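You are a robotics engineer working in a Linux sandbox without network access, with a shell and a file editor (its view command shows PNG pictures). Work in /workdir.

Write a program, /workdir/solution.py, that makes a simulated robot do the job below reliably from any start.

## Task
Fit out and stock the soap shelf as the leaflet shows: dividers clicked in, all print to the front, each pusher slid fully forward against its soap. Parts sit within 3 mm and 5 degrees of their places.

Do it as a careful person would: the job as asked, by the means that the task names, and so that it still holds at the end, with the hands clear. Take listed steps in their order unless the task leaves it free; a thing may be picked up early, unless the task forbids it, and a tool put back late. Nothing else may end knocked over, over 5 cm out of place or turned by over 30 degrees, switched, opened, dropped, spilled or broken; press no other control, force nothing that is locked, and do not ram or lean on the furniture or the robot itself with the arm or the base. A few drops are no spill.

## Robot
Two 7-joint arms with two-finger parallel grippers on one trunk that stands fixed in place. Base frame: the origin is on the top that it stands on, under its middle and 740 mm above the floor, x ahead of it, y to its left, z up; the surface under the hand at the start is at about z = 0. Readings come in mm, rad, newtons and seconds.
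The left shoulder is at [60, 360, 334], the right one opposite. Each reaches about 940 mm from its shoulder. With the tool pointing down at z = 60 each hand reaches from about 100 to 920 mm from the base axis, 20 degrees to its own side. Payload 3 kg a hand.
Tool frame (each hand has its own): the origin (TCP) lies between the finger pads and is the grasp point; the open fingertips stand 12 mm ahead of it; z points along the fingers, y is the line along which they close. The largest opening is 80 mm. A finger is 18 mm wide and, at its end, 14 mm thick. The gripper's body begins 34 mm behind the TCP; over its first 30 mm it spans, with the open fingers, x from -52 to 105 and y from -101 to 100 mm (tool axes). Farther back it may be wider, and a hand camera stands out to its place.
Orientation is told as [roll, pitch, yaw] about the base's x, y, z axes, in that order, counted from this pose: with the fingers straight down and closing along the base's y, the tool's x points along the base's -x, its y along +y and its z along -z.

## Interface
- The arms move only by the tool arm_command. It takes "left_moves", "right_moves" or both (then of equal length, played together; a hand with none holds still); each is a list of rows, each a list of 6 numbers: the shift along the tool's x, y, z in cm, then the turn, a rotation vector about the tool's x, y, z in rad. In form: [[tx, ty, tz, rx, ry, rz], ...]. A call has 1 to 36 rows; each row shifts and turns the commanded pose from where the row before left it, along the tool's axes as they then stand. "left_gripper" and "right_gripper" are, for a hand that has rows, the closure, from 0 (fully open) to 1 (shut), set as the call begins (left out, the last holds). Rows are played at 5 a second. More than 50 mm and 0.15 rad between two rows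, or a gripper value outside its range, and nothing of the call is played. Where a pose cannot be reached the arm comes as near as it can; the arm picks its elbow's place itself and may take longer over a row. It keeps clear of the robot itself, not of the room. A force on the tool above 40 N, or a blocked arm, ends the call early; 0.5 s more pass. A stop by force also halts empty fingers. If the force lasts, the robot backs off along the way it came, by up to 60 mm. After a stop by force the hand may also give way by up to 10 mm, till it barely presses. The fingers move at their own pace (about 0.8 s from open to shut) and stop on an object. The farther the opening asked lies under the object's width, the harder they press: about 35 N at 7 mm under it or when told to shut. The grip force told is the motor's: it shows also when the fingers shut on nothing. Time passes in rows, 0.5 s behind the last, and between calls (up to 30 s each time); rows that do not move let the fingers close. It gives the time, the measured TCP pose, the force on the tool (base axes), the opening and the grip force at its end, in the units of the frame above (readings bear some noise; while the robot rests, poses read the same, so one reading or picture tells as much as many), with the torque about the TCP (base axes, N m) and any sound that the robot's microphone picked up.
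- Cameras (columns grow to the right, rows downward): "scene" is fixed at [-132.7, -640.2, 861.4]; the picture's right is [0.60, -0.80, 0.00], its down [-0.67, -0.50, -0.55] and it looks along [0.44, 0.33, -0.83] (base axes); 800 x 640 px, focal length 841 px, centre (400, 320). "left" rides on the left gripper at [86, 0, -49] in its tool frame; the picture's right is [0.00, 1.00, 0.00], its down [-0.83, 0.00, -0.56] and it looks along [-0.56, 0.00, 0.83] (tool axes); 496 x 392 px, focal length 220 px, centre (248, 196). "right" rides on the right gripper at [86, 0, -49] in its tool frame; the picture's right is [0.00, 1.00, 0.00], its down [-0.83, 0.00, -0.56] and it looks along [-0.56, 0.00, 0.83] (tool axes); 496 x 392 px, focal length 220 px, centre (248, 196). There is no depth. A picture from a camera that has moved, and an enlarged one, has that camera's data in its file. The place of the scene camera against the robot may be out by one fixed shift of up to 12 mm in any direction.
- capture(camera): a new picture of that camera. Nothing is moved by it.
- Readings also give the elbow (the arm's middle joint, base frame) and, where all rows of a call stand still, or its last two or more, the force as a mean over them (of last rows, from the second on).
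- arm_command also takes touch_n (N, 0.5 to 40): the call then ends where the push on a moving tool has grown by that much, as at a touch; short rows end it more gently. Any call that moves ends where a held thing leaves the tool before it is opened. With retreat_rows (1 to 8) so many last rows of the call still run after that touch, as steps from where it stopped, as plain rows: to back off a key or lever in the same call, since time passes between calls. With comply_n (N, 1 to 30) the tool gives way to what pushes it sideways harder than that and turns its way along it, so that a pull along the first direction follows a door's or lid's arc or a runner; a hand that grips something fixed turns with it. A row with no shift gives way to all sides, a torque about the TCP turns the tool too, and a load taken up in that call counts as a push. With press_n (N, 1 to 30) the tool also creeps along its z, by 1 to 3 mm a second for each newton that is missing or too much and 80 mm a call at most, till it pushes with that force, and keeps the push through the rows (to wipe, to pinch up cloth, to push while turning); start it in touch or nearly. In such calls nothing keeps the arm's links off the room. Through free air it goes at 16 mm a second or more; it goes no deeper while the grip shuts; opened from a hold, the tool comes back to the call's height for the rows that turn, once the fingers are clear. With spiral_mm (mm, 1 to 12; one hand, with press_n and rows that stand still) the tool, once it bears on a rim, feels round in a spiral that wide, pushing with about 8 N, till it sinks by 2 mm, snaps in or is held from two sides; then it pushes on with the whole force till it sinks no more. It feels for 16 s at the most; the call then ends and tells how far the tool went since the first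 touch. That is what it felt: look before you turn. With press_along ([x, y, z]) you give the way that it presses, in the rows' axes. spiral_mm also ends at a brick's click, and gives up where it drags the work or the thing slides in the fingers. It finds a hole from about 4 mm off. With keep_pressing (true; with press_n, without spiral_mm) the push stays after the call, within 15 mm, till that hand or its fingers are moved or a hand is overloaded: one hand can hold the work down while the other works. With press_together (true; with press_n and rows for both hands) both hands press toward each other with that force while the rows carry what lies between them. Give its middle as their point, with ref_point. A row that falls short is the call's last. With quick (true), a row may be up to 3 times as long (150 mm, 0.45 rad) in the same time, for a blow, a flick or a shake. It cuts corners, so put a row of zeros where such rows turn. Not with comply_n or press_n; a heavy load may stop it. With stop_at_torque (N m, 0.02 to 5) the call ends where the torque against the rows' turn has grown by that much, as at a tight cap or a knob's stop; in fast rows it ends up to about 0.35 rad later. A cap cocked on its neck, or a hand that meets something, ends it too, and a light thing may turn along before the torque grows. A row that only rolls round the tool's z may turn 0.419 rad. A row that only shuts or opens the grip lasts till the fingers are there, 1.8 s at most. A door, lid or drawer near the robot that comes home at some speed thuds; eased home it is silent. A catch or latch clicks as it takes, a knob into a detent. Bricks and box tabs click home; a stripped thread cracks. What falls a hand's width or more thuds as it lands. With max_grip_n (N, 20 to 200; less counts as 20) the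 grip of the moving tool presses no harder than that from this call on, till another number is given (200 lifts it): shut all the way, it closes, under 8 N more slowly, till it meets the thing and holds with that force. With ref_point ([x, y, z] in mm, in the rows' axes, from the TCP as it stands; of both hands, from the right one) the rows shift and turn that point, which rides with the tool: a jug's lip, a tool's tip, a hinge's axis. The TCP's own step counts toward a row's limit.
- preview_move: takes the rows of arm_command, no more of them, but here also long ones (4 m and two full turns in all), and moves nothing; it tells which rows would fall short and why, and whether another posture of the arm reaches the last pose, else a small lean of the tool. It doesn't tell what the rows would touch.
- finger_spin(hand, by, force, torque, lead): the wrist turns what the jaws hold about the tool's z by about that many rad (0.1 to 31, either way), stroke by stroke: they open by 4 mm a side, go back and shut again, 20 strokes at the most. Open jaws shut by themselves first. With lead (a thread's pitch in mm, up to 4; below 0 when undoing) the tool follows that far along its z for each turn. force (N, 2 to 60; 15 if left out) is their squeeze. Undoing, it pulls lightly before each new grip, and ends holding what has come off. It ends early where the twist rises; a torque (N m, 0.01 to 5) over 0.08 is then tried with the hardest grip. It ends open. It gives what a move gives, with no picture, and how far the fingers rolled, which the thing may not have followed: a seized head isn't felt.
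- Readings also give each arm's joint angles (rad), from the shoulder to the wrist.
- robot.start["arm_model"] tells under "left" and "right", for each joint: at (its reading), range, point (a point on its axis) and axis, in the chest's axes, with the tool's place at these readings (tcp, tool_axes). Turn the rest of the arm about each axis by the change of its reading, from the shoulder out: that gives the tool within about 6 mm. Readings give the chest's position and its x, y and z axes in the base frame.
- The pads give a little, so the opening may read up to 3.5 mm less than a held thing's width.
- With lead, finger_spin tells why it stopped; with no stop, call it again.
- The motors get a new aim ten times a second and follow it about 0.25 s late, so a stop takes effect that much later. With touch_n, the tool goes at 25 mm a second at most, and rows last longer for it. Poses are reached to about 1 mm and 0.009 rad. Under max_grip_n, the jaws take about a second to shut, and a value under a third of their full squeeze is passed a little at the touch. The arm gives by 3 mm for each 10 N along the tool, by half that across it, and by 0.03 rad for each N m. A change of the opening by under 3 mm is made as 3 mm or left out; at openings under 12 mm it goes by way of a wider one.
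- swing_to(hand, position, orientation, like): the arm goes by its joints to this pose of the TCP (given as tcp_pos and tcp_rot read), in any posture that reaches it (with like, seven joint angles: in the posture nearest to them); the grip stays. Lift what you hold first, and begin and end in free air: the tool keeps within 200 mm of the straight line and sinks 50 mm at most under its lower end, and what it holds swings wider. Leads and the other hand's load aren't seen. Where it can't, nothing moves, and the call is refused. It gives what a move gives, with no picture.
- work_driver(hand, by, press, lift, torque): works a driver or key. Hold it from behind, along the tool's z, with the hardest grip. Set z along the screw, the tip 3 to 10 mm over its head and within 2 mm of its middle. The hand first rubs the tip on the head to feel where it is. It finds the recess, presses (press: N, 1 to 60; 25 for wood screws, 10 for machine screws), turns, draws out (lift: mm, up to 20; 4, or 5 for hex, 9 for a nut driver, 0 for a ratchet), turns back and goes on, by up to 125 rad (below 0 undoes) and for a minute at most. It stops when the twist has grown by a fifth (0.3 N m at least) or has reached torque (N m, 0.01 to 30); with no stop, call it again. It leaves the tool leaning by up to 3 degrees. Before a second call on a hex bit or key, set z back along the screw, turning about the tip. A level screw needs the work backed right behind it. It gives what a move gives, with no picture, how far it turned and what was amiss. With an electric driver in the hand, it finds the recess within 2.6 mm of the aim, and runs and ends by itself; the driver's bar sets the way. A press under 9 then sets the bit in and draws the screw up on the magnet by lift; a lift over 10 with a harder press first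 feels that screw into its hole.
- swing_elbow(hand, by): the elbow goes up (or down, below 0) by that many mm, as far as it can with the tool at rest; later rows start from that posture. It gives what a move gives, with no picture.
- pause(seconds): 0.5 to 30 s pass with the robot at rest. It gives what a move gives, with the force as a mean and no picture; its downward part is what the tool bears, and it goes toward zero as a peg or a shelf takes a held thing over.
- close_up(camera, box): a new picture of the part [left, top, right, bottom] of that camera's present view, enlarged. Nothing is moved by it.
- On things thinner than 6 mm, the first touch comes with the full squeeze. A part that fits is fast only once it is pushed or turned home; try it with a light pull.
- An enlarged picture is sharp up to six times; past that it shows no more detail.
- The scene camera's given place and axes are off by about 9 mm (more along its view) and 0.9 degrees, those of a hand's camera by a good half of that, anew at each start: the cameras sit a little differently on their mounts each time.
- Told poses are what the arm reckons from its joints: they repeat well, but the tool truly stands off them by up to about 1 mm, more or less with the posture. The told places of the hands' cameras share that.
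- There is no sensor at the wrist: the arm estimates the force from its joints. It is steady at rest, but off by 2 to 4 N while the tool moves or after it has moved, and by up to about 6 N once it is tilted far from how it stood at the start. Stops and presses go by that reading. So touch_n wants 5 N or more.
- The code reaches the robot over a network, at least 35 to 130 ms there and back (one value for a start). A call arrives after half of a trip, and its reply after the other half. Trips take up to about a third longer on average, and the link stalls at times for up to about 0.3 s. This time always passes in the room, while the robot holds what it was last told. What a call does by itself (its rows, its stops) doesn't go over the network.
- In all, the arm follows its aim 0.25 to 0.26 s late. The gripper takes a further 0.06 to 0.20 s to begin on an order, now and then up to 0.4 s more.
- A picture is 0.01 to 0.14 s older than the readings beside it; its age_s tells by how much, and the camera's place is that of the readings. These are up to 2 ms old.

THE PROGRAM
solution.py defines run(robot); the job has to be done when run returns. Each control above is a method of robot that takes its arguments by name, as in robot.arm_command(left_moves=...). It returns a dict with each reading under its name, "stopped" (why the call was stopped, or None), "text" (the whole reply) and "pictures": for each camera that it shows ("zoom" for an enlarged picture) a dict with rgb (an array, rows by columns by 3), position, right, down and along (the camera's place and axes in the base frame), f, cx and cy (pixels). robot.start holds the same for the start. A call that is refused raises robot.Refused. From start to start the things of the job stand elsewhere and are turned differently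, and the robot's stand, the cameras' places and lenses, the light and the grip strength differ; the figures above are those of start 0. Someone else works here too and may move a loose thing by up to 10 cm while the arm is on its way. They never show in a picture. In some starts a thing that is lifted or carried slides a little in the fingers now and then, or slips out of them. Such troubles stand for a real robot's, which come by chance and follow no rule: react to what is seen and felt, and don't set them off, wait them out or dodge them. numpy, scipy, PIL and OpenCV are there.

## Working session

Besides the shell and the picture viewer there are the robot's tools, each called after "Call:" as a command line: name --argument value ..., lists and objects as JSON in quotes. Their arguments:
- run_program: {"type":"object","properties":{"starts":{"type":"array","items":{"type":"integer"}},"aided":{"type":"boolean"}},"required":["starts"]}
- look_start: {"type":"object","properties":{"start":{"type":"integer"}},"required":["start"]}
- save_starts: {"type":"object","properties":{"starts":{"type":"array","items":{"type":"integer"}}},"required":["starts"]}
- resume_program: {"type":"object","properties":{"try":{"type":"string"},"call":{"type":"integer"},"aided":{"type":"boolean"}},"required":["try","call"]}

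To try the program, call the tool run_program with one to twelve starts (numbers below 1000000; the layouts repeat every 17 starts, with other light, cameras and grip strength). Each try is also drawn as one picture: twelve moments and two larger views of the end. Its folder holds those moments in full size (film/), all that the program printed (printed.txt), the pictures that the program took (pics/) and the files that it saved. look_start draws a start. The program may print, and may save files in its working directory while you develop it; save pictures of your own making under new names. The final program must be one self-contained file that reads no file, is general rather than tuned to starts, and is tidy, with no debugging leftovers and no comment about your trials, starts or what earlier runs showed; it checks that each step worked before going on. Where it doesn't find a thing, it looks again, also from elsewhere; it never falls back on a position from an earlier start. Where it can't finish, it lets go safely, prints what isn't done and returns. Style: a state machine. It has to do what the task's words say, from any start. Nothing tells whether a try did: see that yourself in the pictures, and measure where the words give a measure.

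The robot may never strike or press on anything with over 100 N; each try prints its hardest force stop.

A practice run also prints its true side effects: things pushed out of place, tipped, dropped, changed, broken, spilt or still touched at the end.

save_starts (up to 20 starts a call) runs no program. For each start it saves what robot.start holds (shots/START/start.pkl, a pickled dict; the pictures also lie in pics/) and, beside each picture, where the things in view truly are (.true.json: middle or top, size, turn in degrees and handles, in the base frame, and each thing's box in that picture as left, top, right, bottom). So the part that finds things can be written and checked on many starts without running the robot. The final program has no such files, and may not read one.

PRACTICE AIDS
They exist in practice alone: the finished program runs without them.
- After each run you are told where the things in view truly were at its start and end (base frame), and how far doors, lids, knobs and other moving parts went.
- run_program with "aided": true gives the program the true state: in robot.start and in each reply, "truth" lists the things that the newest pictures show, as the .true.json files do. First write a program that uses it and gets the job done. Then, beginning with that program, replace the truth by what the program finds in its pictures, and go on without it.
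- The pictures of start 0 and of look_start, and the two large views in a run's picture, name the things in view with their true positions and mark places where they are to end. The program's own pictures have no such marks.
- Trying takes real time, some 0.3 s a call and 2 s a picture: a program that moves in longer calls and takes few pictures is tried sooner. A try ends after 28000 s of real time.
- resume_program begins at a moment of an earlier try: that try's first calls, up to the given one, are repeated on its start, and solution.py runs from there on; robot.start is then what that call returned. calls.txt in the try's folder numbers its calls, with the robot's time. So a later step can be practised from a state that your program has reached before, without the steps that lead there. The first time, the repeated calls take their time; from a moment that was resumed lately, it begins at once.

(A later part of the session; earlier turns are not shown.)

```bash
cd /workdir; cat src/60_scene.py src/68_crew.py
```

```text
# ------------------------------------------------------------------------ what stands where

FACING_ROBOT = np.radians(np.arange(-60, 61, 2))
ANY_WAY = np.radians(np.arange(-90, 90, 10))
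STORED_LOOKS = {DIVIDER: ('ridge', (56,)), STOP: ('dark', (22, 34, 46)),
                TICKET: ('flavour', (22, 33)), SIGN: ('red', (112, 130, 150))}
MOST_LEAN = {TICKET: 0.15, STOP: 0.09, SIGN: 0.07}      # what the play of a slot allows


class Scene:
    """All that is known of the things on the table, and how they are found in pictures."""

    def __init__(self):
        self.shelf = Thing('shelf', SHELF, None)
        self.leaflet = Thing('leaflet', LEAFLET, None)
        self.rack = Thing('rack', RACK, None)
        self.holder = Thing('holder', HOLDER, None)
        self.stand = Thing('stand', STAND, None)
        self.pushers = [Thing(f'{f} pusher', PUSHER, frame(PUSHER_HOME, y, RUNNER_Z), self.shelf, f)
                        for f, y in LANE_Y.items()]
        self.boxes = [Thing(f'{f} soap', BOX, None, None, f) for f in FLAVOURS * 2]
        self.parts = self.boxes + [Thing('sign', SIGN, frame(z=STORED_Z), self.stand)]
        self.parts += [Thing('divider', DIVIDER, frame(0, y, STORED_Z), self.rack)
                       for y in (-54, -18, 18, 54)]
        self.parts += [Thing('front stop', STOP, frame(x, 0, STORED_Z), self.holder)
                       for x in (20, 60, 100)]
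        self.parts += [Thing('ticket', TICKET, frame(x, 0, STORED_Z), self.holder)
                       for x in (-100, -60, -20)]
        self.fixtures = [Thing('post', POST, frame()), Thing('boom', BOOM, frame(z=105, pitch=-0.227)),
                         Thing('wall', Shape([(0, 50, -900, 900, 0, 900)], spacing=500), frame(WALL_X))]
        self.fixtures += [Thing('arm base', ARM_BASE, frame(60, y)) for y in (360, -360)]
        self.likeliest = None          # the spot that looked most like the thing last looked for

    def things(self, *without):
        """The things whose place is known and that no hand holds."""
        every = [self.shelf, self.leaflet, self.rack, self.holder, self.stand]
        every += self.fixtures + self.pushers + self.parts
        return [t for t in every if t not in without and t.host not in without and t.stands()]

    def contents(self, host):
        return [part for part in self.parts if part.host is host]

    def near(self, pose, *without):
        """Blocks of the things that may hide something at this pose."""
        held = [part for part in self.parts if part.held() and part not in without]
        return blocks_of(t for t in self.things(*without) + held
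                         if np.linalg.norm(t.pose[:2, 3] - pose[:2, 3]) < 350)

    def vacant(self, ground, *without):
        """The cells of the ground that other things do not take up."""
        taken = [(t.pose, t.shape.bounds + (0, 0, 0, 0, -50, 50)) for t in self.things(*without)
                 if t.host is None and t.name not in ('post', 'boom', 'leaflet')]
        if self.leaflet.stands():
            taken.append((self.leaflet.pose @ inverse(LEAFLET_SEAT), (0, 400, -210, 210, 0, 50)))
        return ground.clear_of(taken, 8)

    def best_fit(self, views, thing, shape, spots, spread, least_score, least_support=0.5):
        """Of the spots where a thing's paint is seen, the pose at which its edges fit best too."""
        self.likeliest = spots[0][1][:3, 3]
        fits = [(score, Fit(views, shape, pose, spread, self.near(pose, thing))) for score, pose in spots]
        DEV.log('   candidates', [(round(float(s), 2), round(float(f.support), 2), f.pose[:2, 3].round()) for s, f in fits])  # dev
        fits = [(score + fit.support, fit) for score, fit in fits
                if score > least_score and fit.support > least_support]
        return max(fits, key=lambda entry: entry[0])[1].pose if fits else None

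    def find_shelf(self, views, ground):
        strip = ground.column(views, 'green', [STRIP_Z]), [(-124.5, -108.5, -112, 112)]
        score, pose = ground.spots([strip], 12, FACING_ROBOT, 1, 60)[0]
        self.likeliest = pose[:3, 3]
        fits = [Fit([view], SHELF, pose, (20, 25, 9, 0.02, 0.02, 0.06),
                    blocks_of(self.pushers + self.contents(self.shelf)) if self.shelf.stands() else [])
                for view in views]
        fit = max(fits, key=lambda fit: fit.support * min(fit.visible, 400))
        DEV.log('   shelf', round(score, 2), round(fit.support, 2), fit.visible)  # dev
        if score > 0.2 and fit.support > 0.7 and fit.visible > 120:
            return on_table(fit.pose)
        return None

    def find_leaflet(self, views, ground):
        behind = (ground.xy[..., 0] > self.shelf.pose[0, 3] + 100) & (ground.xy[..., 0] < WALL_X - 110)
        foot = ground.column(views, 'whole white', [8]), [(0, 20, -210, 210)]
        spots = ground.spots([foot], 24, FACING_ROBOT[15:-15], 3, 60, behind)
        return self.best_fit(views, self.leaflet, LEAFLET, [(s, pose @ LEAFLET_SEAT) for s, pose in spots],
                             (10, 35, 4, 0, 0.02, 0.04), 0.3, 0.25)

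    def find_holder(self, holder, views, ground):
        """The rack, the holder or the stand, by the parts that are still in it."""
        contents, footprints = self.contents(holder), []
        for shape, (cue, heights) in STORED_LOOKS.items():
            top = np.add(max(shape.blocks, key=lambda block: block[5])[:4], (-1, 1, -1, 1))
            tops = [top + part.seat[:2, 3].repeat(2) for part in contents if part.shape is shape]
            if tops:
                footprints.append((ground.column(views, cue, heights), tops))
        spots = ground.spots(footprints, 14, FACING_ROBOT, 3, 15, self.vacant(ground, holder))
        along = {RACK: (20, 6), HOLDER: (6, 10), STAND: (6, 25)}[holder.shape]
        return self.best_fit(views, holder, Group(contents), spots, (*along, 0, 0, 0, 0.06), 0.15)

    def find_box(self, box, views, ground):
        column = ground.column(views, 'whole ' + box.flavour, (10, 44, 80))
        spots = ground.spots([(column, [BOX.bounds[:4]])], 10, ANY_WAY, 2, 25,
                             self.vacant(ground, box))
        return self.best_fit(views, box, BOX, spots, (7, 7, 0, 0, 0, 0.3), 0.3)

    def find(self, thing, views, ground):
        """Look for a thing that stands on the table, and note its pose if it is there."""
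        if thing.shape is BOX:
            pose = self.find_box(thing, views, ground)
        elif thing in (self.rack, self.holder, self.stand):
            pose = self.find_holder(thing, views, ground)
        else:
            pose = (self.find_shelf if thing is self.shelf else self.find_leaflet)(views, ground)
        DEV.found(thing, pose)  # dev
        if pose is not None:
            thing.put(pose, None)
            if thing.shape is BOX:
                thing.flips = BOX.flips(Z)
                self.orient(thing, views)
        return pose is not None

    def orient(self, part, views):
        """Of the poses that look alike in outline, keep those that the print allows."""
        if len(part.flips) > 1:
            blocks = self.near(part.pose, part)
            scores = np.array([read_print(views, part, part.pose @ flip, blocks)
                               for flip in part.flips])
            order = np.argsort(-np.nan_to_num(scores, nan=0.3), kind='stable')
            if scores[order[0]] > 0.45 and not scores[order[1]] > scores[order[0]] - 0.18:
                order = order[:1]
            elif np.isnan(scores).any():
                order = [k for k in order if not scores[k] < 0.3]
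            DEV.log('   orient', part.name, scores, order)  # dev
            first = part.flips[order[0]]
            part.seat = part.seat @ first
            part.flips = [inverse(first) @ part.flips[k] for k in order]

    def lose(self, part, *also_at):
        part.last_seen = [part.pose, *also_at]
        part.seat = part.host = None

    def lost(self):
        return [part for part in self.parts if part.seat is None]

    def hunt(self, part, views, around, reach):
        """Look for a part in any attitude, and note its pose if it is there."""
        pose = Hunt(views, part, self.things(part)).run(around, reach, part.last_seen)
        if pose is None:
            return False
        pose = part.shape.levelled(pose)
        part.put(pose, None)
        flips = part.shape.flips(*((Z,) if part.shape in (DIVIDER, SIGN) else (X, Y, Z)))
        flips.sort(key=lambda flip: -np.trace((pose @ flip)[:3, :3].T @ part.last_seen[-1][:3, :3]))
        part.seat = pose @ flips[0]
        part.flips = [inverse(flips[0]) @ flip for flip in flips[:4 if part.shape in PRINTS else 1]]
        self.orient(part, views)
        DEV.found(part, part.pose)  # dev
        return True

    def sight(self, host, views, spread):
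        """Correct the pose of the shelf or of a holder, and give it as seen; None if it isn't there.

        A shelf whose own edges are hidden is known by its dividers, or else taken to be unmoved.
        """
        contents, blocks = self.contents(host), self.near(host.pose, host)
        if host is self.shelf:
            blocks += blocks_of(self.pushers + contents)
            dividers = [part for part in contents if part.shape is DIVIDER]
            fit = steady_fit(views, SHELF, host.pose, spread, blocks)
            if fit.visible < 150 and dividers:
                fit = steady_fit(views, Group(dividers), host.pose, spread, blocks + blocks_of([host]))
            if fit.visible < 100:
                DEV.log('   shelf hidden')  # dev
                return host.pose
        elif host is self.stand:
            fit = Fit(views, STAND, host.pose, spread, blocks + blocks_of(contents))
        else:
            fit = Fit(views, Group(contents), host.pose, spread, blocks + blocks_of([host]))
        DEV.fit(host.name, fit)  # dev
        if fit.support < 0.6:
            return None
        seen = on_table(fit.pose)
        shift = abs(apply(seen, host.shape.corners) - host.corners(0)).max()
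        host.seat = between(host.seat, seen, 0.3) if host is self.shelf and shift < 6 else seen
        return fit.pose

    def pose_of(self, part, views, shift, turn_by):
        """The pose near the known one at which a resting part is seen; None if it isn't there."""
        if part.host is self.stand:    # edge-on from above, the sign is better known by its stand
            return None if self.sight(self.stand, views, (shift, shift, 1, 0, 0, turn_by)) is None else part.pose
        vertical = abs(part.pose[2, :3])
        spread = np.r_[shift + (1.5 - shift) * vertical, 0.03 + (turn_by - 0.03) * vertical]
        fit = Fit(views, part.shape, part.pose, spread, self.near(part.pose, part), part.shape.middle)
        DEV.fit('resting ' + part.name, fit)  # dev
        return part.shape.levelled(fit.pose) if fit.support > 0.5 else None

    def sight_part(self, part, views, shift, turn_by):
        """Correct the pose of a part that rests by itself, and tell whether it is there."""
        pose = self.pose_of(part, views, shift, turn_by)
        if pose is not None:
            part.put(pose, None)
            self.orient(part, views)
        return pose is not None

    def pose_in_air(self, part, guess, views, shift):
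        """The pose of a held part as the other hand's camera sees it."""
        fit = Fit(views, part.shape, guess, np.repeat((shift, shift / 50), 3),
                  self.near(guess, part), part.shape.middle)
        DEV.fit('offered ' + part.name, fit)  # dev
        if fit.support < 0.5:
            raise Trouble(f'the {part.name} is not seen in the hand')
        return fit.pose

    def sight_load(self, part, views, first=False):
        """Correct the seat of a part that may have slid between the fingers; False if it is in doubt.

        Seen edge-on, a divider tells less and a plain plate nothing; nor does a much hidden part.
        """
        closing, flat_side = abs(part.seat[1, :3]), part.pose[:3, np.argmin(part.shape.high)]
        plain = part.shape is BOX or any(abs(unit(view.pose[:3, 3] - part.middle()) @ flat_side) > 0.3
                                         for view in views)
        others, points = self.near(part.pose, part), apply(part.pose, part.shape.points)
        in_sight, in_view = (sum(view.sees(points, blocks)[1].sum() for view in views)
                             for blocks in (others, []))
        if in_sight < 0.7 * in_view or not (plain or part.shape is DIVIDER):
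            return True

        def fit(shift, tilt, swung=0.0):
            return Fit(views, part.shape, part.host.pose @ frame(pitch=swung) @ part.seat,
                       np.r_[0.7 + shift * (1 - closing), 0.015 + tilt * closing],
                       others, inverse(part.seat)[:3, 3])

        still, slid = fit(1.5, 0), fit(12, 0.3)
        if max(still.support, slid.support) < 0.75:
            swings = np.linspace(-2.2, 2.2, 12) if part.host.grip.edgewise and still.support < 0.55 else ()
            slid = max([slid, fit(26, 0.55)] + [fit(14, 0.3, swung) for swung in swings],
                       key=lambda fit: fit.support)
        DEV.held(part)  # dev
        DEV.fit('held ' + part.name, still)  # dev
        if slid.support > still.support + 0.05 or still.support < 0.6: DEV.fit('wide ' + part.name, slid)  # dev
        if slid.support > max(0.75, still.support + (0.1 if plain else 0.2)):
            DEV.log('   SLID')  # dev
            part.put(slid.pose, part.host)
        elif first and plain and still.support > 0.7:
            part.put(still.pose, part.host)
        elif plain and still.support < 0.5:
            return False
        self.orient(part, views)
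        return True

    def calibrate(self, camera, views):
        """Settle a camera's seat and the shelf's pose on views of it; tell whether they were enough."""
        spread = np.array([28, 28, 28, 0.03, 0.03, 0.04])
        for share, least in ((1, 0.6), (0.3, 0.7), (0.1, 0.8), (0.1, 0.8)):
            fits = [Fit([view], SHELF, self.shelf.pose, spread * share, blocks_of(self.pushers))
                    for view in views]
            DEV.log('  supports', [round(float(f.support), 2) for f in fits])  # dev
            marks = [mark for fit in fits if fit.support > least for mark in fit.marks]
            if len(marks) < 3:
                return False
            self.shelf.seat = calibrate(camera, self.shelf.pose, marks)
        DEV.log('calibrated', step_of(inverse(camera.drawn) @ camera.mount) * (1, 1, 1, 1e3, 1e3, 1e3), step_of(self.shelf.pose))  # dev
        return True

    def gone(self, part, views):
        """Whether the pictures show the place where a part should be, but not its edges and paint."""
        others, lean = self.near(part.pose, part), MOST_LEAN.get(part.shape)
        spread = (1.5, 2, 1.5, 0.03, lean, 0.03) if lean and part.host else (4, 4, 2, 0.06, 0.06, 0.08)
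        fit = Fit(views, part.shape, part.pose, spread, others, (0, 0, 10))
        if fit.visible < 0.3 * len(part.shape.points):
            return False
        paint = np.concatenate([likeness(view, part)[view.render(part.shape.placed(fit.pose))[0]
                                                     < view.render(others + view.hands)[0]] for view in views])
        DEV.fit('review ' + part.name, fit, len(views) == 1 or fit.support < 0.5)  # dev
        DEV.log('   paint %.2f' % paint.mean())  # dev
        return fit.support + paint.sum() / (2 * len(paint) + 1) < (0.6 if part.host is self.shelf else 0.7)

    def lean_of(self, part, shelf, view):
        """How far the top of a plate stands behind the middle of its slot, by its paint from above.

        None if that is more than the slot allows.
        """
        seated = shelf @ part.seat
        others = self.near(seated, part)
        votes, depth = 2 * view.cue(paints_of(part)[0]) - 1, view.render(others + view.hands)[0]
        poses = [seated @ frame(z=10, pitch=lean) @ frame(z=-10)
                 for lean in np.linspace(-1.5, 1.5, 61) * MOST_LEAN[part.shape]]
        pose = max(poses, key=lambda pose: votes[view.render(part.shape.placed(pose))[0] < depth].sum())
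        lean = apply(inverse(seated) @ pose, part.shape.height * Z)[0]
        DEV.fit('lean ' + part.name, Fit([view], part.shape, seated, (0.5, 1.5, 0.7, 0.005, 0.2, 0.01), others, (0, 0, 10)))  # dev
        DEV.log('   LEAN', part.name, '%.1f mm' % lean, 'true', (DEV.true_of(part) or {}).get('tilt'))  # dev
        return None if pose is poses[0] or pose is poses[-1] else lean

    def review(self, views, around, reach, just_found=None):
        """Bring the things near a point up to date. Parts that have left their pose become lost."""
        def within(thing):
            return np.linalg.norm(thing.pose[:2, 3] - around[:2]) < reach

        for host in filter(within, (self.shelf, self.rack, self.holder, self.stand)):
            if host is self.shelf or self.contents(host):
                if self.sight(host, views, (10, 10, 1, 0, 0, 0.08)) is None:
                    self.find(host, views, ground_round(host.pose[:3, 3]))
        loose = [part for part in self.parts if part.stands() and part is not just_found
                 and (part.shape, part.host) != (DIVIDER, self.shelf)]
        for part in [part for part in loose if within(part) and self.gone(part, views)]:
            self.lose(part)

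    def name_tickets(self, views):
        """Give each ticket in the holder the flavour whose colour it shows."""
        tickets = [part for part in self.contents(self.holder) if part.shape is TICKET]
        face = np.mgrid[-1.6:2:3.2, -24:25:4, 16:33:4].reshape(3, -1).T
        share = np.zeros((len(tickets), len(FLAVOURS)))
        for (k, ticket), view in itertools.product(enumerate(tickets), views):
            pixels, seen = view.sees(apply(ticket.pose, face), self.near(ticket.pose))
            if seen.any():
                share[k] += [sample(view.cue(flavour), pixels)[seen].sum() for flavour in FLAVOURS]
        best = max(itertools.permutations(range(3)), key=lambda order: share[range(3), order].sum())
        DEV.log('   tickets', share.round(), best)  # dev
        for ticket, k in zip(tickets, best):
            ticket.flavour, ticket.name = FLAVOURS[k], FLAVOURS[k] + ' ticket'


# ------------------------------------------------------------------------ both arms together

OUTLOOKS = (((430, 390, 0.6), (430, 100, 0.6)), ((400, 480, 0.2), (330, 200, 0.15)),
            ((260, 330, -0.1), (540, 20, 0.75)))


class Crew:
    """The two arms among the things: how they get about, meet and look round."""

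    def __init__(self, robot):
        self.arms = left, right = Arm(robot, 'left'), Arm(robot, 'right')
        left.other, right.other = right, left
        self.scene = Scene()
        self.unseen = [unseen(0, 440, -700, 700, 165), unseen(440, 740, -700, 700, 275)]

    def obstacles(self, *without):
        return self.scene.things(*without) + self.unseen

    def go(self, arm, path):
        """Bring the tool to the end of a path, in a posture from which rows can follow it back."""
        things = self.obstacles()
        postures, costs = Space(arm, things, arm.balls()).postures(path)
        costs = costs + 0.4 * np.linalg.norm(postures - arm.q, axis=1)
        for _ in range(4):
            if np.isfinite(costs).any():
                q = postures[costs.argmin()]
                if arm.travel(things, q, path[-1]) and (len(path) == 1 or arm.can_follow(path[-2::-1])):
                    return True
                costs[abs(postures - q).max(1) < 0.3] = np.inf
        return False

    def park(self, arm, busy_at=frame(400)):
        """Send an arm to rest; after the other one, should that be in its way."""
        def rests(one):
            q = one.rest_for(busy_at)
            return abs(one.q - q).max() < 0.2 or one.travel(self.obstacles(), q, one.chain.tool_pose(q))

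        if not (rests(arm) or rests(arm.other) and rests(arm)):
            raise Trouble(f'the {arm.side} arm finds no way to its rest')

    def visit(self, arm, poses):
        """Go to the first of these poses that the arm reaches with ease."""
        space = Space(arm, self.obstacles(), arm.balls())
        return any((space.postures([pose])[1] < 2.5).any() and self.go(arm, [pose]) for pose in poses)

    def back_off(self):
        """Take the hands apart if they are together, and up if they are among the things."""
        for arm in sorted(self.arms, key=lambda arm: arm.load is not None):
            if not arm.load and apart(arm.pose, arm.other.pose)[0] < 190:
                arm.glide(behind(arm.pose, 90), 15)
            from_body = min(((arm.pose[:3, 3] - one.chain.shoulder) * (1, 1, 0) for one in self.arms),
                            key=np.linalg.norm)
            for aside in (0, 5, 8, 15):
                missing = SAFE_Z - Space(arm, self.obstacles(), arm.balls()).lowest(arm.q[None])[0]
                if missing > 15:
                    arm.glide(frame(*aside * unit(from_body)) @ arm.pose, touch_n=7)
                    arm.glide(above(arm.pose, min(30, missing)), 8)
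                    arm.glide(raised(arm.pose, max(0, missing - 30)), 20)

    def meet(self, giver, tools):
        """Hold the load out, and bring the other hand behind one of these tool poses on it."""
        for q, pose, tool in meetings(giver, tools, self.obstacles())[:4]:
            self.park(giver.other, pose)
            if (giver.travel(self.obstacles(), q, pose)
                    and self.go(giver.other, path_from(giver.load.pose @ tool, 110, behind))):
                return True
        return False

    def look_over(self, outlooks):
        """Views of the whole table."""
        views = []
        for arm in sorted(self.arms, key=lambda arm: -arm.outward * arm.pose[1, 3]):
            self.park(arm)
        for arm in (arm for arm in self.arms if not arm.load):
            for x, y, pitch in outlooks:
                if self.go(arm, [frame(x, y * arm.outward, 480, pitch=pitch) @ FINGERS_DOWN]):
                    views += arm.look_widely()
            if arm.camera.table is None:
                arm.look().learn_table()
            self.park(arm)
        return views

    def look_across(self, arm):
        """A view, if one can be had, of the flat side of a held plate from the other hand."""
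        bearing = np.arctan2(arm.pose[1, 1], arm.pose[0, 1])
        poses = [viewpoint(arm.load.middle(), distance, bearing + swerve + side, lean)
                 for lean in (-35, -20) for swerve in (0.5, -0.5, 0, 0.9, -0.9)
                 for side in (0, np.pi) for distance in (300, 380)]
        if not self.visit(arm.other, poses):
            return []
        view = arm.other.look(arm.load.corners(12))
        self.park(arm.other, arm.pose)
        return [view]

    def look_round(self, point, distance, corners=None):
        """Views of a point from all sides, whole or enlarged to some corners."""
        views, yaws = [], [2.4, 0.8, -0.8, -2.4]
        for arm in sorted(self.arms, key=lambda arm: -arm.outward * point[1]):
            if not arm.load and len(views) < 3:
                self.park(arm.other, frame(*point))
                for yaw in sorted(yaws, key=lambda yaw: yaw * np.sign(yaw_of(arm.pose @ FINGERS_DOWN)),
                                  reverse=True):
                    poses = [viewpoint(point, distance + more, yaw + swerve, lean)
                             for lean in (-15, 0, 20) for more in (0, 70) for swerve in (0, 0.4, -0.4)]
                    if self.visit(arm, poses):
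                        views.append(arm.look(corners))
                        yaws.remove(yaw)
        DEV.views('round%04d' % DEV.count, views)  # dev
        return views
```

```bash
cd /workdir; cat src/40_vision.py
```

```text
# ------------------------------------------------------------------------------------ vision

BEARINGS = np.arange(8) * np.pi / 8
TABLE_TINT = np.array([0.08, -0.2, 0.0], np.float32)
PAINTS = {   # from log(red / green), log(blue / green) and log brightness against the table
    'green': lambda u, v, l: ramp(u, -0.08, -0.16) * ramp(u, -0.5, -0.4) * ramp(v, -0.3, -0.45),
    'lemon': lambda u, v, l: (ramp(v, -0.5, -0.8) * ramp(u, -0.03, 0.04)
                              * ramp(u + 0.085 * v, 0.15, 0.09)),
    'rose': lambda u, v, l: ramp(u, 0.15, 0.3) * ramp(v, -0.15, -0.05),
    'ocean': lambda u, v, l: ramp(v - u, 0.42, 0.58),
    'orange': lambda u, v, l: ramp(u, 0.42, 0.55) * ramp(v, -0.42, -0.52),
    'red': lambda u, v, l: ramp(u, 0.4, 0.6) * ramp(v, -0.55, -0.45) * ramp(v, -0.08, -0.17),
    'white': lambda u, v, l: ramp(np.hypot(u + 0.02, v - 0.03), 0.2, 0.13) * ramp(l, -0.6, -0.4),
    'pale': lambda u, v, l: ramp(np.hypot(u, v + 0.03), 0.3, 0.2) * ramp(l, -1.0, -0.8),
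    'slate': lambda u, v, l: (ramp(l, -0.15, -0.35) * ramp(v - u - 0.45 * l, -0.03, 0.07)
                              * ramp(v - u, 0.6, 0.45)),
    'dark': lambda u, v, l: ramp(l, -0.4, -0.7) * ramp(v - u, -0.3, -0.15) * ramp(v - u, 0.6, 0.45),
}


def log_colours(rgb):
    a = np.log(cv2.GaussianBlur(rgb.astype(np.float32), (0, 0), 0.9) + 6)
    return np.dstack([a[..., 0] - a[..., 1], a[..., 2] - a[..., 1], a.mean(2)])


def sample(image, pixels):
    """Values of an image at an array of pixel positions."""
    flat = pixels.reshape(-1, 2).astype(np.float32)
    padded = np.resize(flat, (len(flat) // 4096 + 1, 4096, 2))
    values = cv2.remap(image, padded, None, cv2.INTER_LINEAR, borderMode=cv2.BORDER_REPLICATE)
    return values.reshape(-1, *image.shape[2:])[:len(flat)].reshape(
        pixels.shape[:-1] + image.shape[2:])


class Camera:
    """What is learnt about one hand camera: its seat on the hand and how it renders the table."""

    def __init__(self, picture):
        self.f, self.size = picture['f'], np.array(picture['rgb'].shape[1::-1])
        self.drawn = frame(86.0, 0.0, -49.0, pitch=-0.5975) @ frame(yaw=np.pi / 2)
        self.mount = self.drawn.copy()
        self.table = None

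    def window(self, tool, points):
        """The smallest part of the present view, in its own proportions, that holds the points."""
        local = apply(inverse(tool @ self.mount), points)
        pixels = local[:, :2] / np.maximum(local[:, 2:], 1) * self.f + self.size / 2
        low, high = (np.clip(p, 0, self.size) for p in (pixels.min(0) - 8, pixels.max(0) + 8))
        half = self.size / 2 * np.clip(((high - low) / self.size).max(), 1 / 6, 1)
        middle = np.clip((low + high) / 2, half, self.size - half)
        return [int(round(p)) for p in (*(middle - half), *(middle + half))]


class View:
    """One picture of a hand camera, with the pose of the hand and what stood in its way."""

    def __init__(self, picture, camera, tool_position, hands):
        self.camera, self.rgb, self.hands = camera, picture['rgb'], hands
        axes = orthonormal(np.column_stack([picture['right'], picture['down'], picture['along']]))
        self.tool = np.eye(4)
        self.tool[:3, :3], self.tool[:3, 3] = axes @ camera.drawn[:3, :3].T, tool_position
        self.f = picture['f']
        self.centre = np.array([picture['cx'], picture['cy']]) - 0.5
        self.size = np.array(self.rgb.shape[1::-1])

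    @property
    def pose(self):
        return self.tool @ self.camera.mount

    def project(self, points):
        """Pixels of points, and whether they lie within the picture."""
        local = apply(inverse(self.pose), points)
        depth = np.maximum(local[..., 2:], 1e-3)
        pixels = local[..., :2] / depth * self.f + self.centre
        return pixels, ((pixels > 3) & (pixels < self.size - 4) & (depth > 15)).all(-1)

    def sees(self, points, blocks=()):
        pixels, inside = self.project(points)
        inside[inside] = ~Solids(self.hands + list(blocks)).hide(points[inside], self.pose[:3, 3])
        return pixels, inside

    def soft(self):
        return np.sqrt(cv2.GaussianBlur(self.rgb.astype(np.float32), (0, 0), 0.7) + 4)

    def edges(self):
        """For each bearing, a picture of the edges across it, from 0 to 255."""
        gx, gy = (cv2.Sobel(self.soft, -1, *d) / 8 for d in ((1, 0), (0, 1)))
        slopes = (gx * np.float32(np.cos(a)) + gy * np.float32(np.sin(a)) for a in BEARINGS)
        strength = np.sqrt([cv2.transform(s * s, np.ones((1, 3))) for s in slopes])
        return np.uint8(255 * np.tanh(np.maximum(strength - 0.5 * np.roll(strength, 4, 0), 0) / 0.4))

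    def tint(self):
        return np.float16(log_colours(self.rgb) - self.camera.table + TABLE_TINT)

    def clear(self):
        """Which pixels the robot's own hands leave clear."""
        v, u = np.mgrid[:self.size[1]:8, :self.size[0]:8]
        rays = np.dstack([(np.dstack([u, v]) - self.centre) / self.f, np.ones(u.shape)])
        hidden = Solids(self.hands).hide(apply(self.pose, rays * 300), self.pose[:3, 3])
        hidden = cv2.resize(np.float32(hidden), tuple(map(int, self.size)))
        return np.uint8(cv2.dilate(hidden, np.ones((9, 9))) == 0)

    def cue(self, name):
        """A picture of how much each pixel looks like a paint, or like a whole face or ridge of it."""
        if name == 'ridge':
            light = np.float32(self.tint[..., 2])
            peak = cv2.morphologyEx(light, cv2.MORPH_TOPHAT, np.ones((7, 7)))
            return ramp(peak, 0.05, 0.2) * self.cue('white') * ramp(light, -0.1, 0.1)
        if name.startswith('whole '):
            paint = self.cue(name[6:])
            closed = cv2.morphologyEx(paint, cv2.MORPH_CLOSE, np.ones((5, 5)))
            return np.maximum(closed, np.float32(ndimage.binary_fill_holes(closed > 0.4)))
        if name == 'flavour':
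            return np.maximum.reduce([self.cue(paint) for paint in FLAVOURS])
        return np.float32(PAINTS[name](*np.moveaxis(np.float32(self.tint), -1, 0)))

    def patches(self):
        """The numbers of the patches of even colour; 0 at their borders."""
        slope = sum(cv2.Sobel(self.soft, -1, *d) ** 2 for d in ((1, 0), (0, 1))).sum(2)
        return ndimage.label(slope < max(2.5, 7 * np.median(slope)))[0]

    def render(self, blocks):
        """For each pixel the depth of the nearest of the blocks, and its number (-1 for none)."""
        depth, number = np.full(self.size[::-1], 1e4, np.float32), np.full(self.size[::-1], -1)
        for k, (pose, block) in enumerate(blocks):
            seat = inverse(self.pose) @ pose
            corners = apply(seat, list(itertools.product(*np.reshape(block, (3, 2)))))
            pixels = corners[:, :2] / np.maximum(corners[:, 2:], 1) * self.f + self.centre
            (u0, v0), (u1, v1) = np.clip([pixels.min(0), pixels.max(0) + 2], 0, self.size).astype(int)
            if corners[:, 2].max() > 1 and u0 < u1 and v0 < v1:
                u, v = ((np.arange(a, b, dtype=np.float32) - np.float32(c)) / np.float32(self.f)
                        for a, b, c in zip((u0, v0), (u1, v1), self.centre))
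                enter, leave = 0, depth[v0:v1, u0:u1]
                for axis, eye, limits in zip(np.float32(seat[:3, :3].T), inverse(seat)[:3, 3],
                                             np.reshape(block, (3, 2))):
                    ray = axis[0] * u + axis[1] * v[:, None] + axis[2]
                    ray[ray == 0] = 1e-6
                    a, b = (np.float32(limit - eye) / ray for limit in limits)
                    enter, leave = np.maximum(enter, np.minimum(a, b)), np.minimum(leave, np.maximum(a, b))
                hit = enter < leave
                depth[v0:v1, u0:u1][hit], number[v0:v1, u0:u1][hit] = enter[hit], k
        return depth, number

    def edges_near(self, tolerance):
        """The pictures of the edges, widened by so many pixels."""
        size = 2 * int(tolerance) + 1
        return np.array([cv2.blur(cv2.dilate(layer, np.ones((size, size), np.uint8)), (size, size))
                         for layer in self.edges])

    def learn_table(self):
        """Take the table's colour from a wide view of it."""
        points = np.mgrid[100:500:10, -600:600:10, 0:1].reshape(3, -1).T.astype(float)
        pixels, seen = self.sees(points)
        self.camera.table = np.median(sample(log_colours(self.rgb), pixels[seen]), 0)


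class Ground:
    """A grid over a part of the table, in which upright things are looked for."""

    def __init__(self, x0, x1, y0, y1, cell):
        self.cell = cell
        self.xy = np.moveaxis(np.mgrid[x0:x1:cell, y0:y1:cell], 0, -1).astype(float)

    def column(self, views, cue, heights):
        """How well each cell could carry a column of that look, judged by all the views."""
        total, count = np.zeros((2, len(heights), *self.xy.shape[:2]), np.float32)
        for view in views:
            look = view.cue(cue)
            for k, z in enumerate(heights):
                pixels, inside = view.project(np.dstack([self.xy, np.full(self.xy.shape[:2], z)]))
                clear = sample(view.clear, pixels[inside])
                total[k][inside] += clear * sample(look, pixels[inside])
                count[k][inside] += clear
        layers = total / np.maximum(count, 1)
        return (layers.min(0) + layers.mean(0)) / 2

    def stencil(self, rectangles, yaw, rim):
        """Weights that reward a footprint and punish the rim around it."""
        reach = int((np.hypot(*abs(np.array(rectangles)).reshape(-1, 2, 2).max((0, 2))) + rim)
                    / self.cell) + 2
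        xy = np.moveaxis(np.mgrid[-reach:reach + 1, -reach:reach + 1], 0, -1) * self.cell
        x, y = np.moveaxis(xy @ turn(Z, yaw)[:2, :2], -1, 0)
        out = np.min([np.maximum(np.maximum(x0 - x, x - x1), np.maximum(y0 - y, y - y1))
                      for x0, x1, y0, y1 in rectangles], 0)
        inner = ramp(out, self.cell / 2, -self.cell / 2)
        outer = ramp(out, rim / 3, rim / 2) * ramp(out, rim + self.cell, rim)
        return np.float32(inner / inner.sum() - outer / outer.sum())

    def spots(self, footprints, rim, yaws, count, spacing, allowed=None):
        """The places, as (score, pose), where footprints (column, rectangles) fit best."""
        best, best_yaw = np.full(self.xy.shape[:2], -1.0), np.zeros(self.xy.shape[:2])
        for yaw in yaws:
            score = np.mean([cv2.filter2D(column, -1, self.stencil(rectangles, yaw, rim),
                                          borderType=cv2.BORDER_CONSTANT)
                             for column, rectangles in footprints], 0)
            best_yaw[score > best] = yaw
            best = np.maximum(best, score)
        if allowed is not None:
            best[~allowed] = -1
        found = []
        for _ in range(count):
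            cell = np.unravel_index(best.argmax(), best.shape)
            found.append((best[cell], frame(*self.xy[cell], 0, best_yaw[cell])))
            best[np.linalg.norm(self.xy - self.xy[cell], axis=-1) < spacing] = -1
        return found

    def clear_of(self, blocks, margin, z=20):
        points = np.dstack([self.xy, np.full(self.xy.shape[:2], z)])
        return Solids(blocks).distance(points) > margin


def ground_round(point):
    x, y = point[:2]
    return Ground(x - 300, x + 300, y - 300, y + 300, 3.0)


class Trace:
    """The edge points of a shape that one view can see, and the picture's edges across them."""

    def __init__(self, view, shape, pose, blocks, pivot):
        self.view, self.seat = view, inverse(view.pose) @ pose
        pixels, seen = view.sees(apply(pose, shape.points), shape.placed(pose) + blocks)
        self.points, self.pixels = shape.points[seen], pixels[seen]
        self.kind = abs(shape.ways[seen]).argmax(1)
        local = apply(self.seat, self.points)
        slope = local[:, :2] / local[:, 2:]
        way = shape.ways[seen] @ self.seat[:3, :3].T
        self.along = unit(way[:, :2] - slope * way[:, 2:] + 1e-9)
        self.across = self.along[:, ::-1] * (-1, 1)
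        pull = np.c_[self.across, -(self.across * slope).sum(1)] @ self.seat[:3, :3]
        pull *= view.f / local[:, 2:]
        self.levers = self.points - pivot
        self.jacobian = np.c_[pull, np.cross(self.levers, pull)]

    def worth(self, chosen, changes, edges):
        """How much edge the chosen points meet after each of many changes of the pose."""
        levers = self.levers[chosen]
        motion = np.concatenate([np.tile(np.eye(3)[:, None], (1, len(levers), 1)),
                                 np.cross(np.eye(3)[:, None], levers)]) @ self.seat[:3, :3].T
        local = np.float32(apply(self.seat, self.points[chosen])) + (
            np.float32(changes) @ np.float32(motion).reshape(6, -1)).reshape(len(changes), -1, 3)
        scale = np.float32(self.view.f) / np.maximum(local[..., 2], 1)
        u, v = (np.clip(local[..., k] * scale + (self.view.centre[k] + 0.5), 0,
                        self.view.size[k] - 1).astype(int) for k in (0, 1))
        bearing = np.arctan2(self.across[chosen, 1], self.across[chosen, 0])
        return edges[np.rint(bearing / BEARINGS[1]).astype(int) % 8, v, u] / np.float32(255)

    def nearest(self, reach):
        """Offset in pixels of the likeliest edge from each point, and whether there is one."""
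        offsets = np.arange(-reach - 2, reach + 2.25, 0.5)
        line = self.pixels[:, None] + offsets[:, None] * self.across[:, None]
        values = sum(sample(self.view.soft, line + k * self.along[:, None])
                     for k in (-1.5, 0, 1.5)) / 3
        strength = np.linalg.norm(values[:, 4:] - values[:, :-4], axis=2) / 2
        offsets, middle = offsets[3:-3], strength[:, 1:-1]
        peaks = middle * ((middle >= strength[:, 2:]) & (middle >= strength[:, :-2]))
        best = (np.sqrt(peaks) * np.exp(-(offsets / reach) ** 2)).argmax(1)
        a, b, c = (strength[np.arange(len(best)), best + k] for k in range(3))
        fine = np.clip((a - c) / np.minimum(2 * (a - 2 * b + c), -1e-6), -1, 1)
        return offsets[best] + fine / 2, peaks[np.arange(len(best)), best] > 0.12


def fair_weights(traces):
    """Weights of the edge points by which the short edges count about as much as the long ones."""
    kind = np.concatenate([t.kind for t in traces])
    weights = 1 / (np.bincount(kind)[kind] + 0.1 * len(kind))
    return weights / weights.sum()


def robust_step(jacobian, error, spread, drift, floor=0.3):
    """The change that explains the errors best while the whole change stays within the spread."""
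    step = np.zeros(len(spread))
    for _ in range(5):
        rest = error - jacobian @ step
        noise = max(floor, 1.5 * np.median(abs(rest)))
        weight = 1 / (1 + (rest / noise / 2) ** 2) ** 2 / (3 * noise) ** 2
        normal = jacobian.T @ (jacobian * weight[:, None]) + np.diag(1 / spread ** 2)
        step = np.linalg.solve(normal, jacobian.T @ (weight * error) - drift / spread ** 2)
    return step


class Fit:
    """The pose near a guess at which a shape's edges lie on those of the pictures.

    The spread tells how far off the guess may be: three shifts and three turns in the shape's
    axes, about the pivot. Support is the share of visible edge points that found their edge.
    """

    def __init__(self, views, shape, guess, spread, blocks=(), pivot=(0, 0, 0)):
        self.views, self.shape, self.guess = views, shape, guess
        self.blocks, self.pivot = list(blocks), np.array(pivot, float)
        self.spread = np.maximum(np.array(spread, float), 1e-5)
        self.change, self.support, self.marks = np.zeros(6), 0.0, []
        self.visible = sum(len(trace.points) for trace in self.traces())
        if self.visible:
            self.search()
            for reach in (3, 2, 2):
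                self.refine(reach)

    @property
    def pose(self):
        return self.guess @ frame(*self.pivot) @ nudge(self.change) @ frame(*-self.pivot)

    def traces(self):
        traces = [Trace(v, self.shape, self.pose, self.blocks, self.pivot) for v in self.views]
        traces = [t for t in traces if len(t.points)]
        return traces if sum(len(t.points) for t in traces) > 12 else []

    def search(self):
        """Try many poses within the spread, keeping the best while the tolerance narrows."""
        random, traces = np.random.default_rng(0), self.traces()
        swings = [np.percentile(np.linalg.norm(t.jacobian * self.spread, axis=1), 80) for t in traces]
        weights = fair_weights(traces)
        drawn = np.bincount(random.choice(len(weights), 400, p=weights), minlength=len(weights))
        drawn = np.split(drawn, np.cumsum([len(t.points) for t in traces]))
        tries = random.uniform(-1, 1, (1500, 6)) * self.spread
        tries[0] = 0
        scan = np.linspace(-1, 1, 81)[:, None] * self.spread
        for share in (1 / 8, 1 / 16, 1 / 32, 1 / 64, 1 / 128):
            score = -0.5 * ((tries / self.spread) ** 2).sum(1)
            for trace, swing, count in zip(traces, swings, drawn):
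                if count.any():
                    edges = trace.view.edges_near(min(swing * share + 0.5, 20))
                    score += trace.worth(count > 0, tries, edges) @ count[count > 0]
            best = tries[np.argsort(-score)[:20]]
            if max(swings) * share < 0.5:
                break
            near = best.repeat(40, 0) + random.normal(0, share, (800, 6)) * self.spread
            lines = [np.where(np.arange(6) == axis, scan, best[0]) for axis in range(6)]
            tries = np.clip(np.concatenate([best, near, *lines]), -self.spread, self.spread)
        self.change = best[0]

    def refine(self, reach):
        traces = self.traces()
        found = [t.nearest(reach) for t in traces]
        if sum(good.sum() for _, good in found) < 8:
            self.support = 0.0
            return
        self.marks = [(t.view, t.points[good], t.across[good],
                       t.pixels[good] + offset[good, None] * t.across[good])
                      for t, (offset, good) in zip(traces, found)]
        jacobian = np.concatenate([t.jacobian for t in traces])
        offset, good = (np.concatenate(part) for part in zip(*found))
        step = robust_step(jacobian[good], offset[good], self.spread / 2, self.change)
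        self.change += step
        tolerance = np.maximum(1.3, 0.3 * np.linalg.norm(jacobian[:, :3], axis=1))
        self.support = fair_weights(traces) @ (good & (abs(offset - jacobian @ step) < tolerance))


def steady_fit(views, shape, guess, spread, blocks):
    """A fit that takes a thing to have stayed where it was, unless it fits clearly better elsewhere."""
    fit = Fit(views, shape, guess, np.minimum(spread, 2), blocks)
    if fit.support > 0.88 or max(spread) <= 2:
        return fit
    moved = Fit(views, shape, guess, spread, blocks)
    margin = 0.05 + 40 / max(fit.visible, 1) if fit.support > 0.6 else 0
    return moved if moved.support > fit.support + margin else fit


def calibrate(camera, shelf, marks):
    """Settle the camera's seat and the shelf's pose on edge marks from several hand poses."""
    spread = np.array([5, 5, 12, 0.01, 0.01, 0.01, 30, 30, 0.3, 0.2])

    def errors(x):
        camera.mount = camera.drawn @ nudge(x[:6])
        pose = shelf @ frame(*x[6:])
        return np.concatenate([((pixels - view.project(apply(pose, points))[0]) * across).sum(1)
                               for view, points, across, pixels in marks])

    x = np.r_[step_of(inverse(camera.drawn) @ camera.mount), 0, 0, -shelf[2, 3], 0]
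    shelf, x[8] = raised(shelf, -shelf[2, 3]), 0
    for _ in range(3):
        error = errors(x)
        jacobian = np.column_stack([(error - errors(x + d)) / 1e-4 for d in np.eye(10) * 1e-4])
        x += robust_step(jacobian / 3, error / 3, spread, x, floor=0.6)
    camera.mount = camera.drawn @ nudge(x[:6])
    return shelf @ frame(*x[6:])


FRONT = frame(pitch=-np.pi / 2)
PRINTS = {   # the middle of the telling part of the print, facing along z, and its half sizes
    BOX: (frame(z=BOX.height), 9, 23),
    TICKET: (frame(-1.5, -13, 22) @ FRONT, 8, 10.5),
    SIGN: (frame(-1.5, 0, 129) @ FRONT, 11, 80),
}


def word_picture(flavour):
    ink = np.zeros((80, 400), np.uint8)
    cv2.putText(ink, flavour.upper(), (10, 60), cv2.FONT_HERSHEY_DUPLEX, 2, 255, 7)
    left, top, width, height = cv2.boundingRect(ink)
    word = np.float32(ink[top:top + height, left:left + width]) * (-1 if flavour == 'lemon' else 1)
    return cv2.GaussianBlur(cv2.resize(word, (68, 15), interpolation=cv2.INTER_AREA), (0, 0), 0.9)


def read_print(views, part, pose, blocks):
    """How well the pictures show a part's print as it would be at this pose; NaN if out of sight.

    A box is known by the name on its top, a ticket by its white label, the sign by its letters.
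    """
    middle, height, width = PRINTS[part.shape]
    face, scores = pose @ middle, []
    x, y = np.mgrid[height:-height:-0.5, width:-width:-0.5]
    points = apply(face, np.dstack([x, y, 0 * x]))
    for view in views:
        slant = unit(view.pose[:3, 3] - face[:3, 3]) @ face[:3, 2]
        if slant > 0.3 and view.sees(points[::5, ::5].reshape(-1, 3), blocks)[1].mean() > 0.8:
            pixels = view.project(points)[0]
            if part.shape is BOX:
                lid = sample(view.soft.sum(2), pixels)
                scores.append(cv2.matchTemplate(lid, word_picture(part.flavour),
                                                cv2.TM_CCOEFF_NORMED).max())
            else:
                pale = sample(view.cue('pale'), pixels).mean()
                scores.append(min(1.0, pale * (3 if part.shape is SIGN else 1.3)))
    return max(scores, default=np.nan)
```

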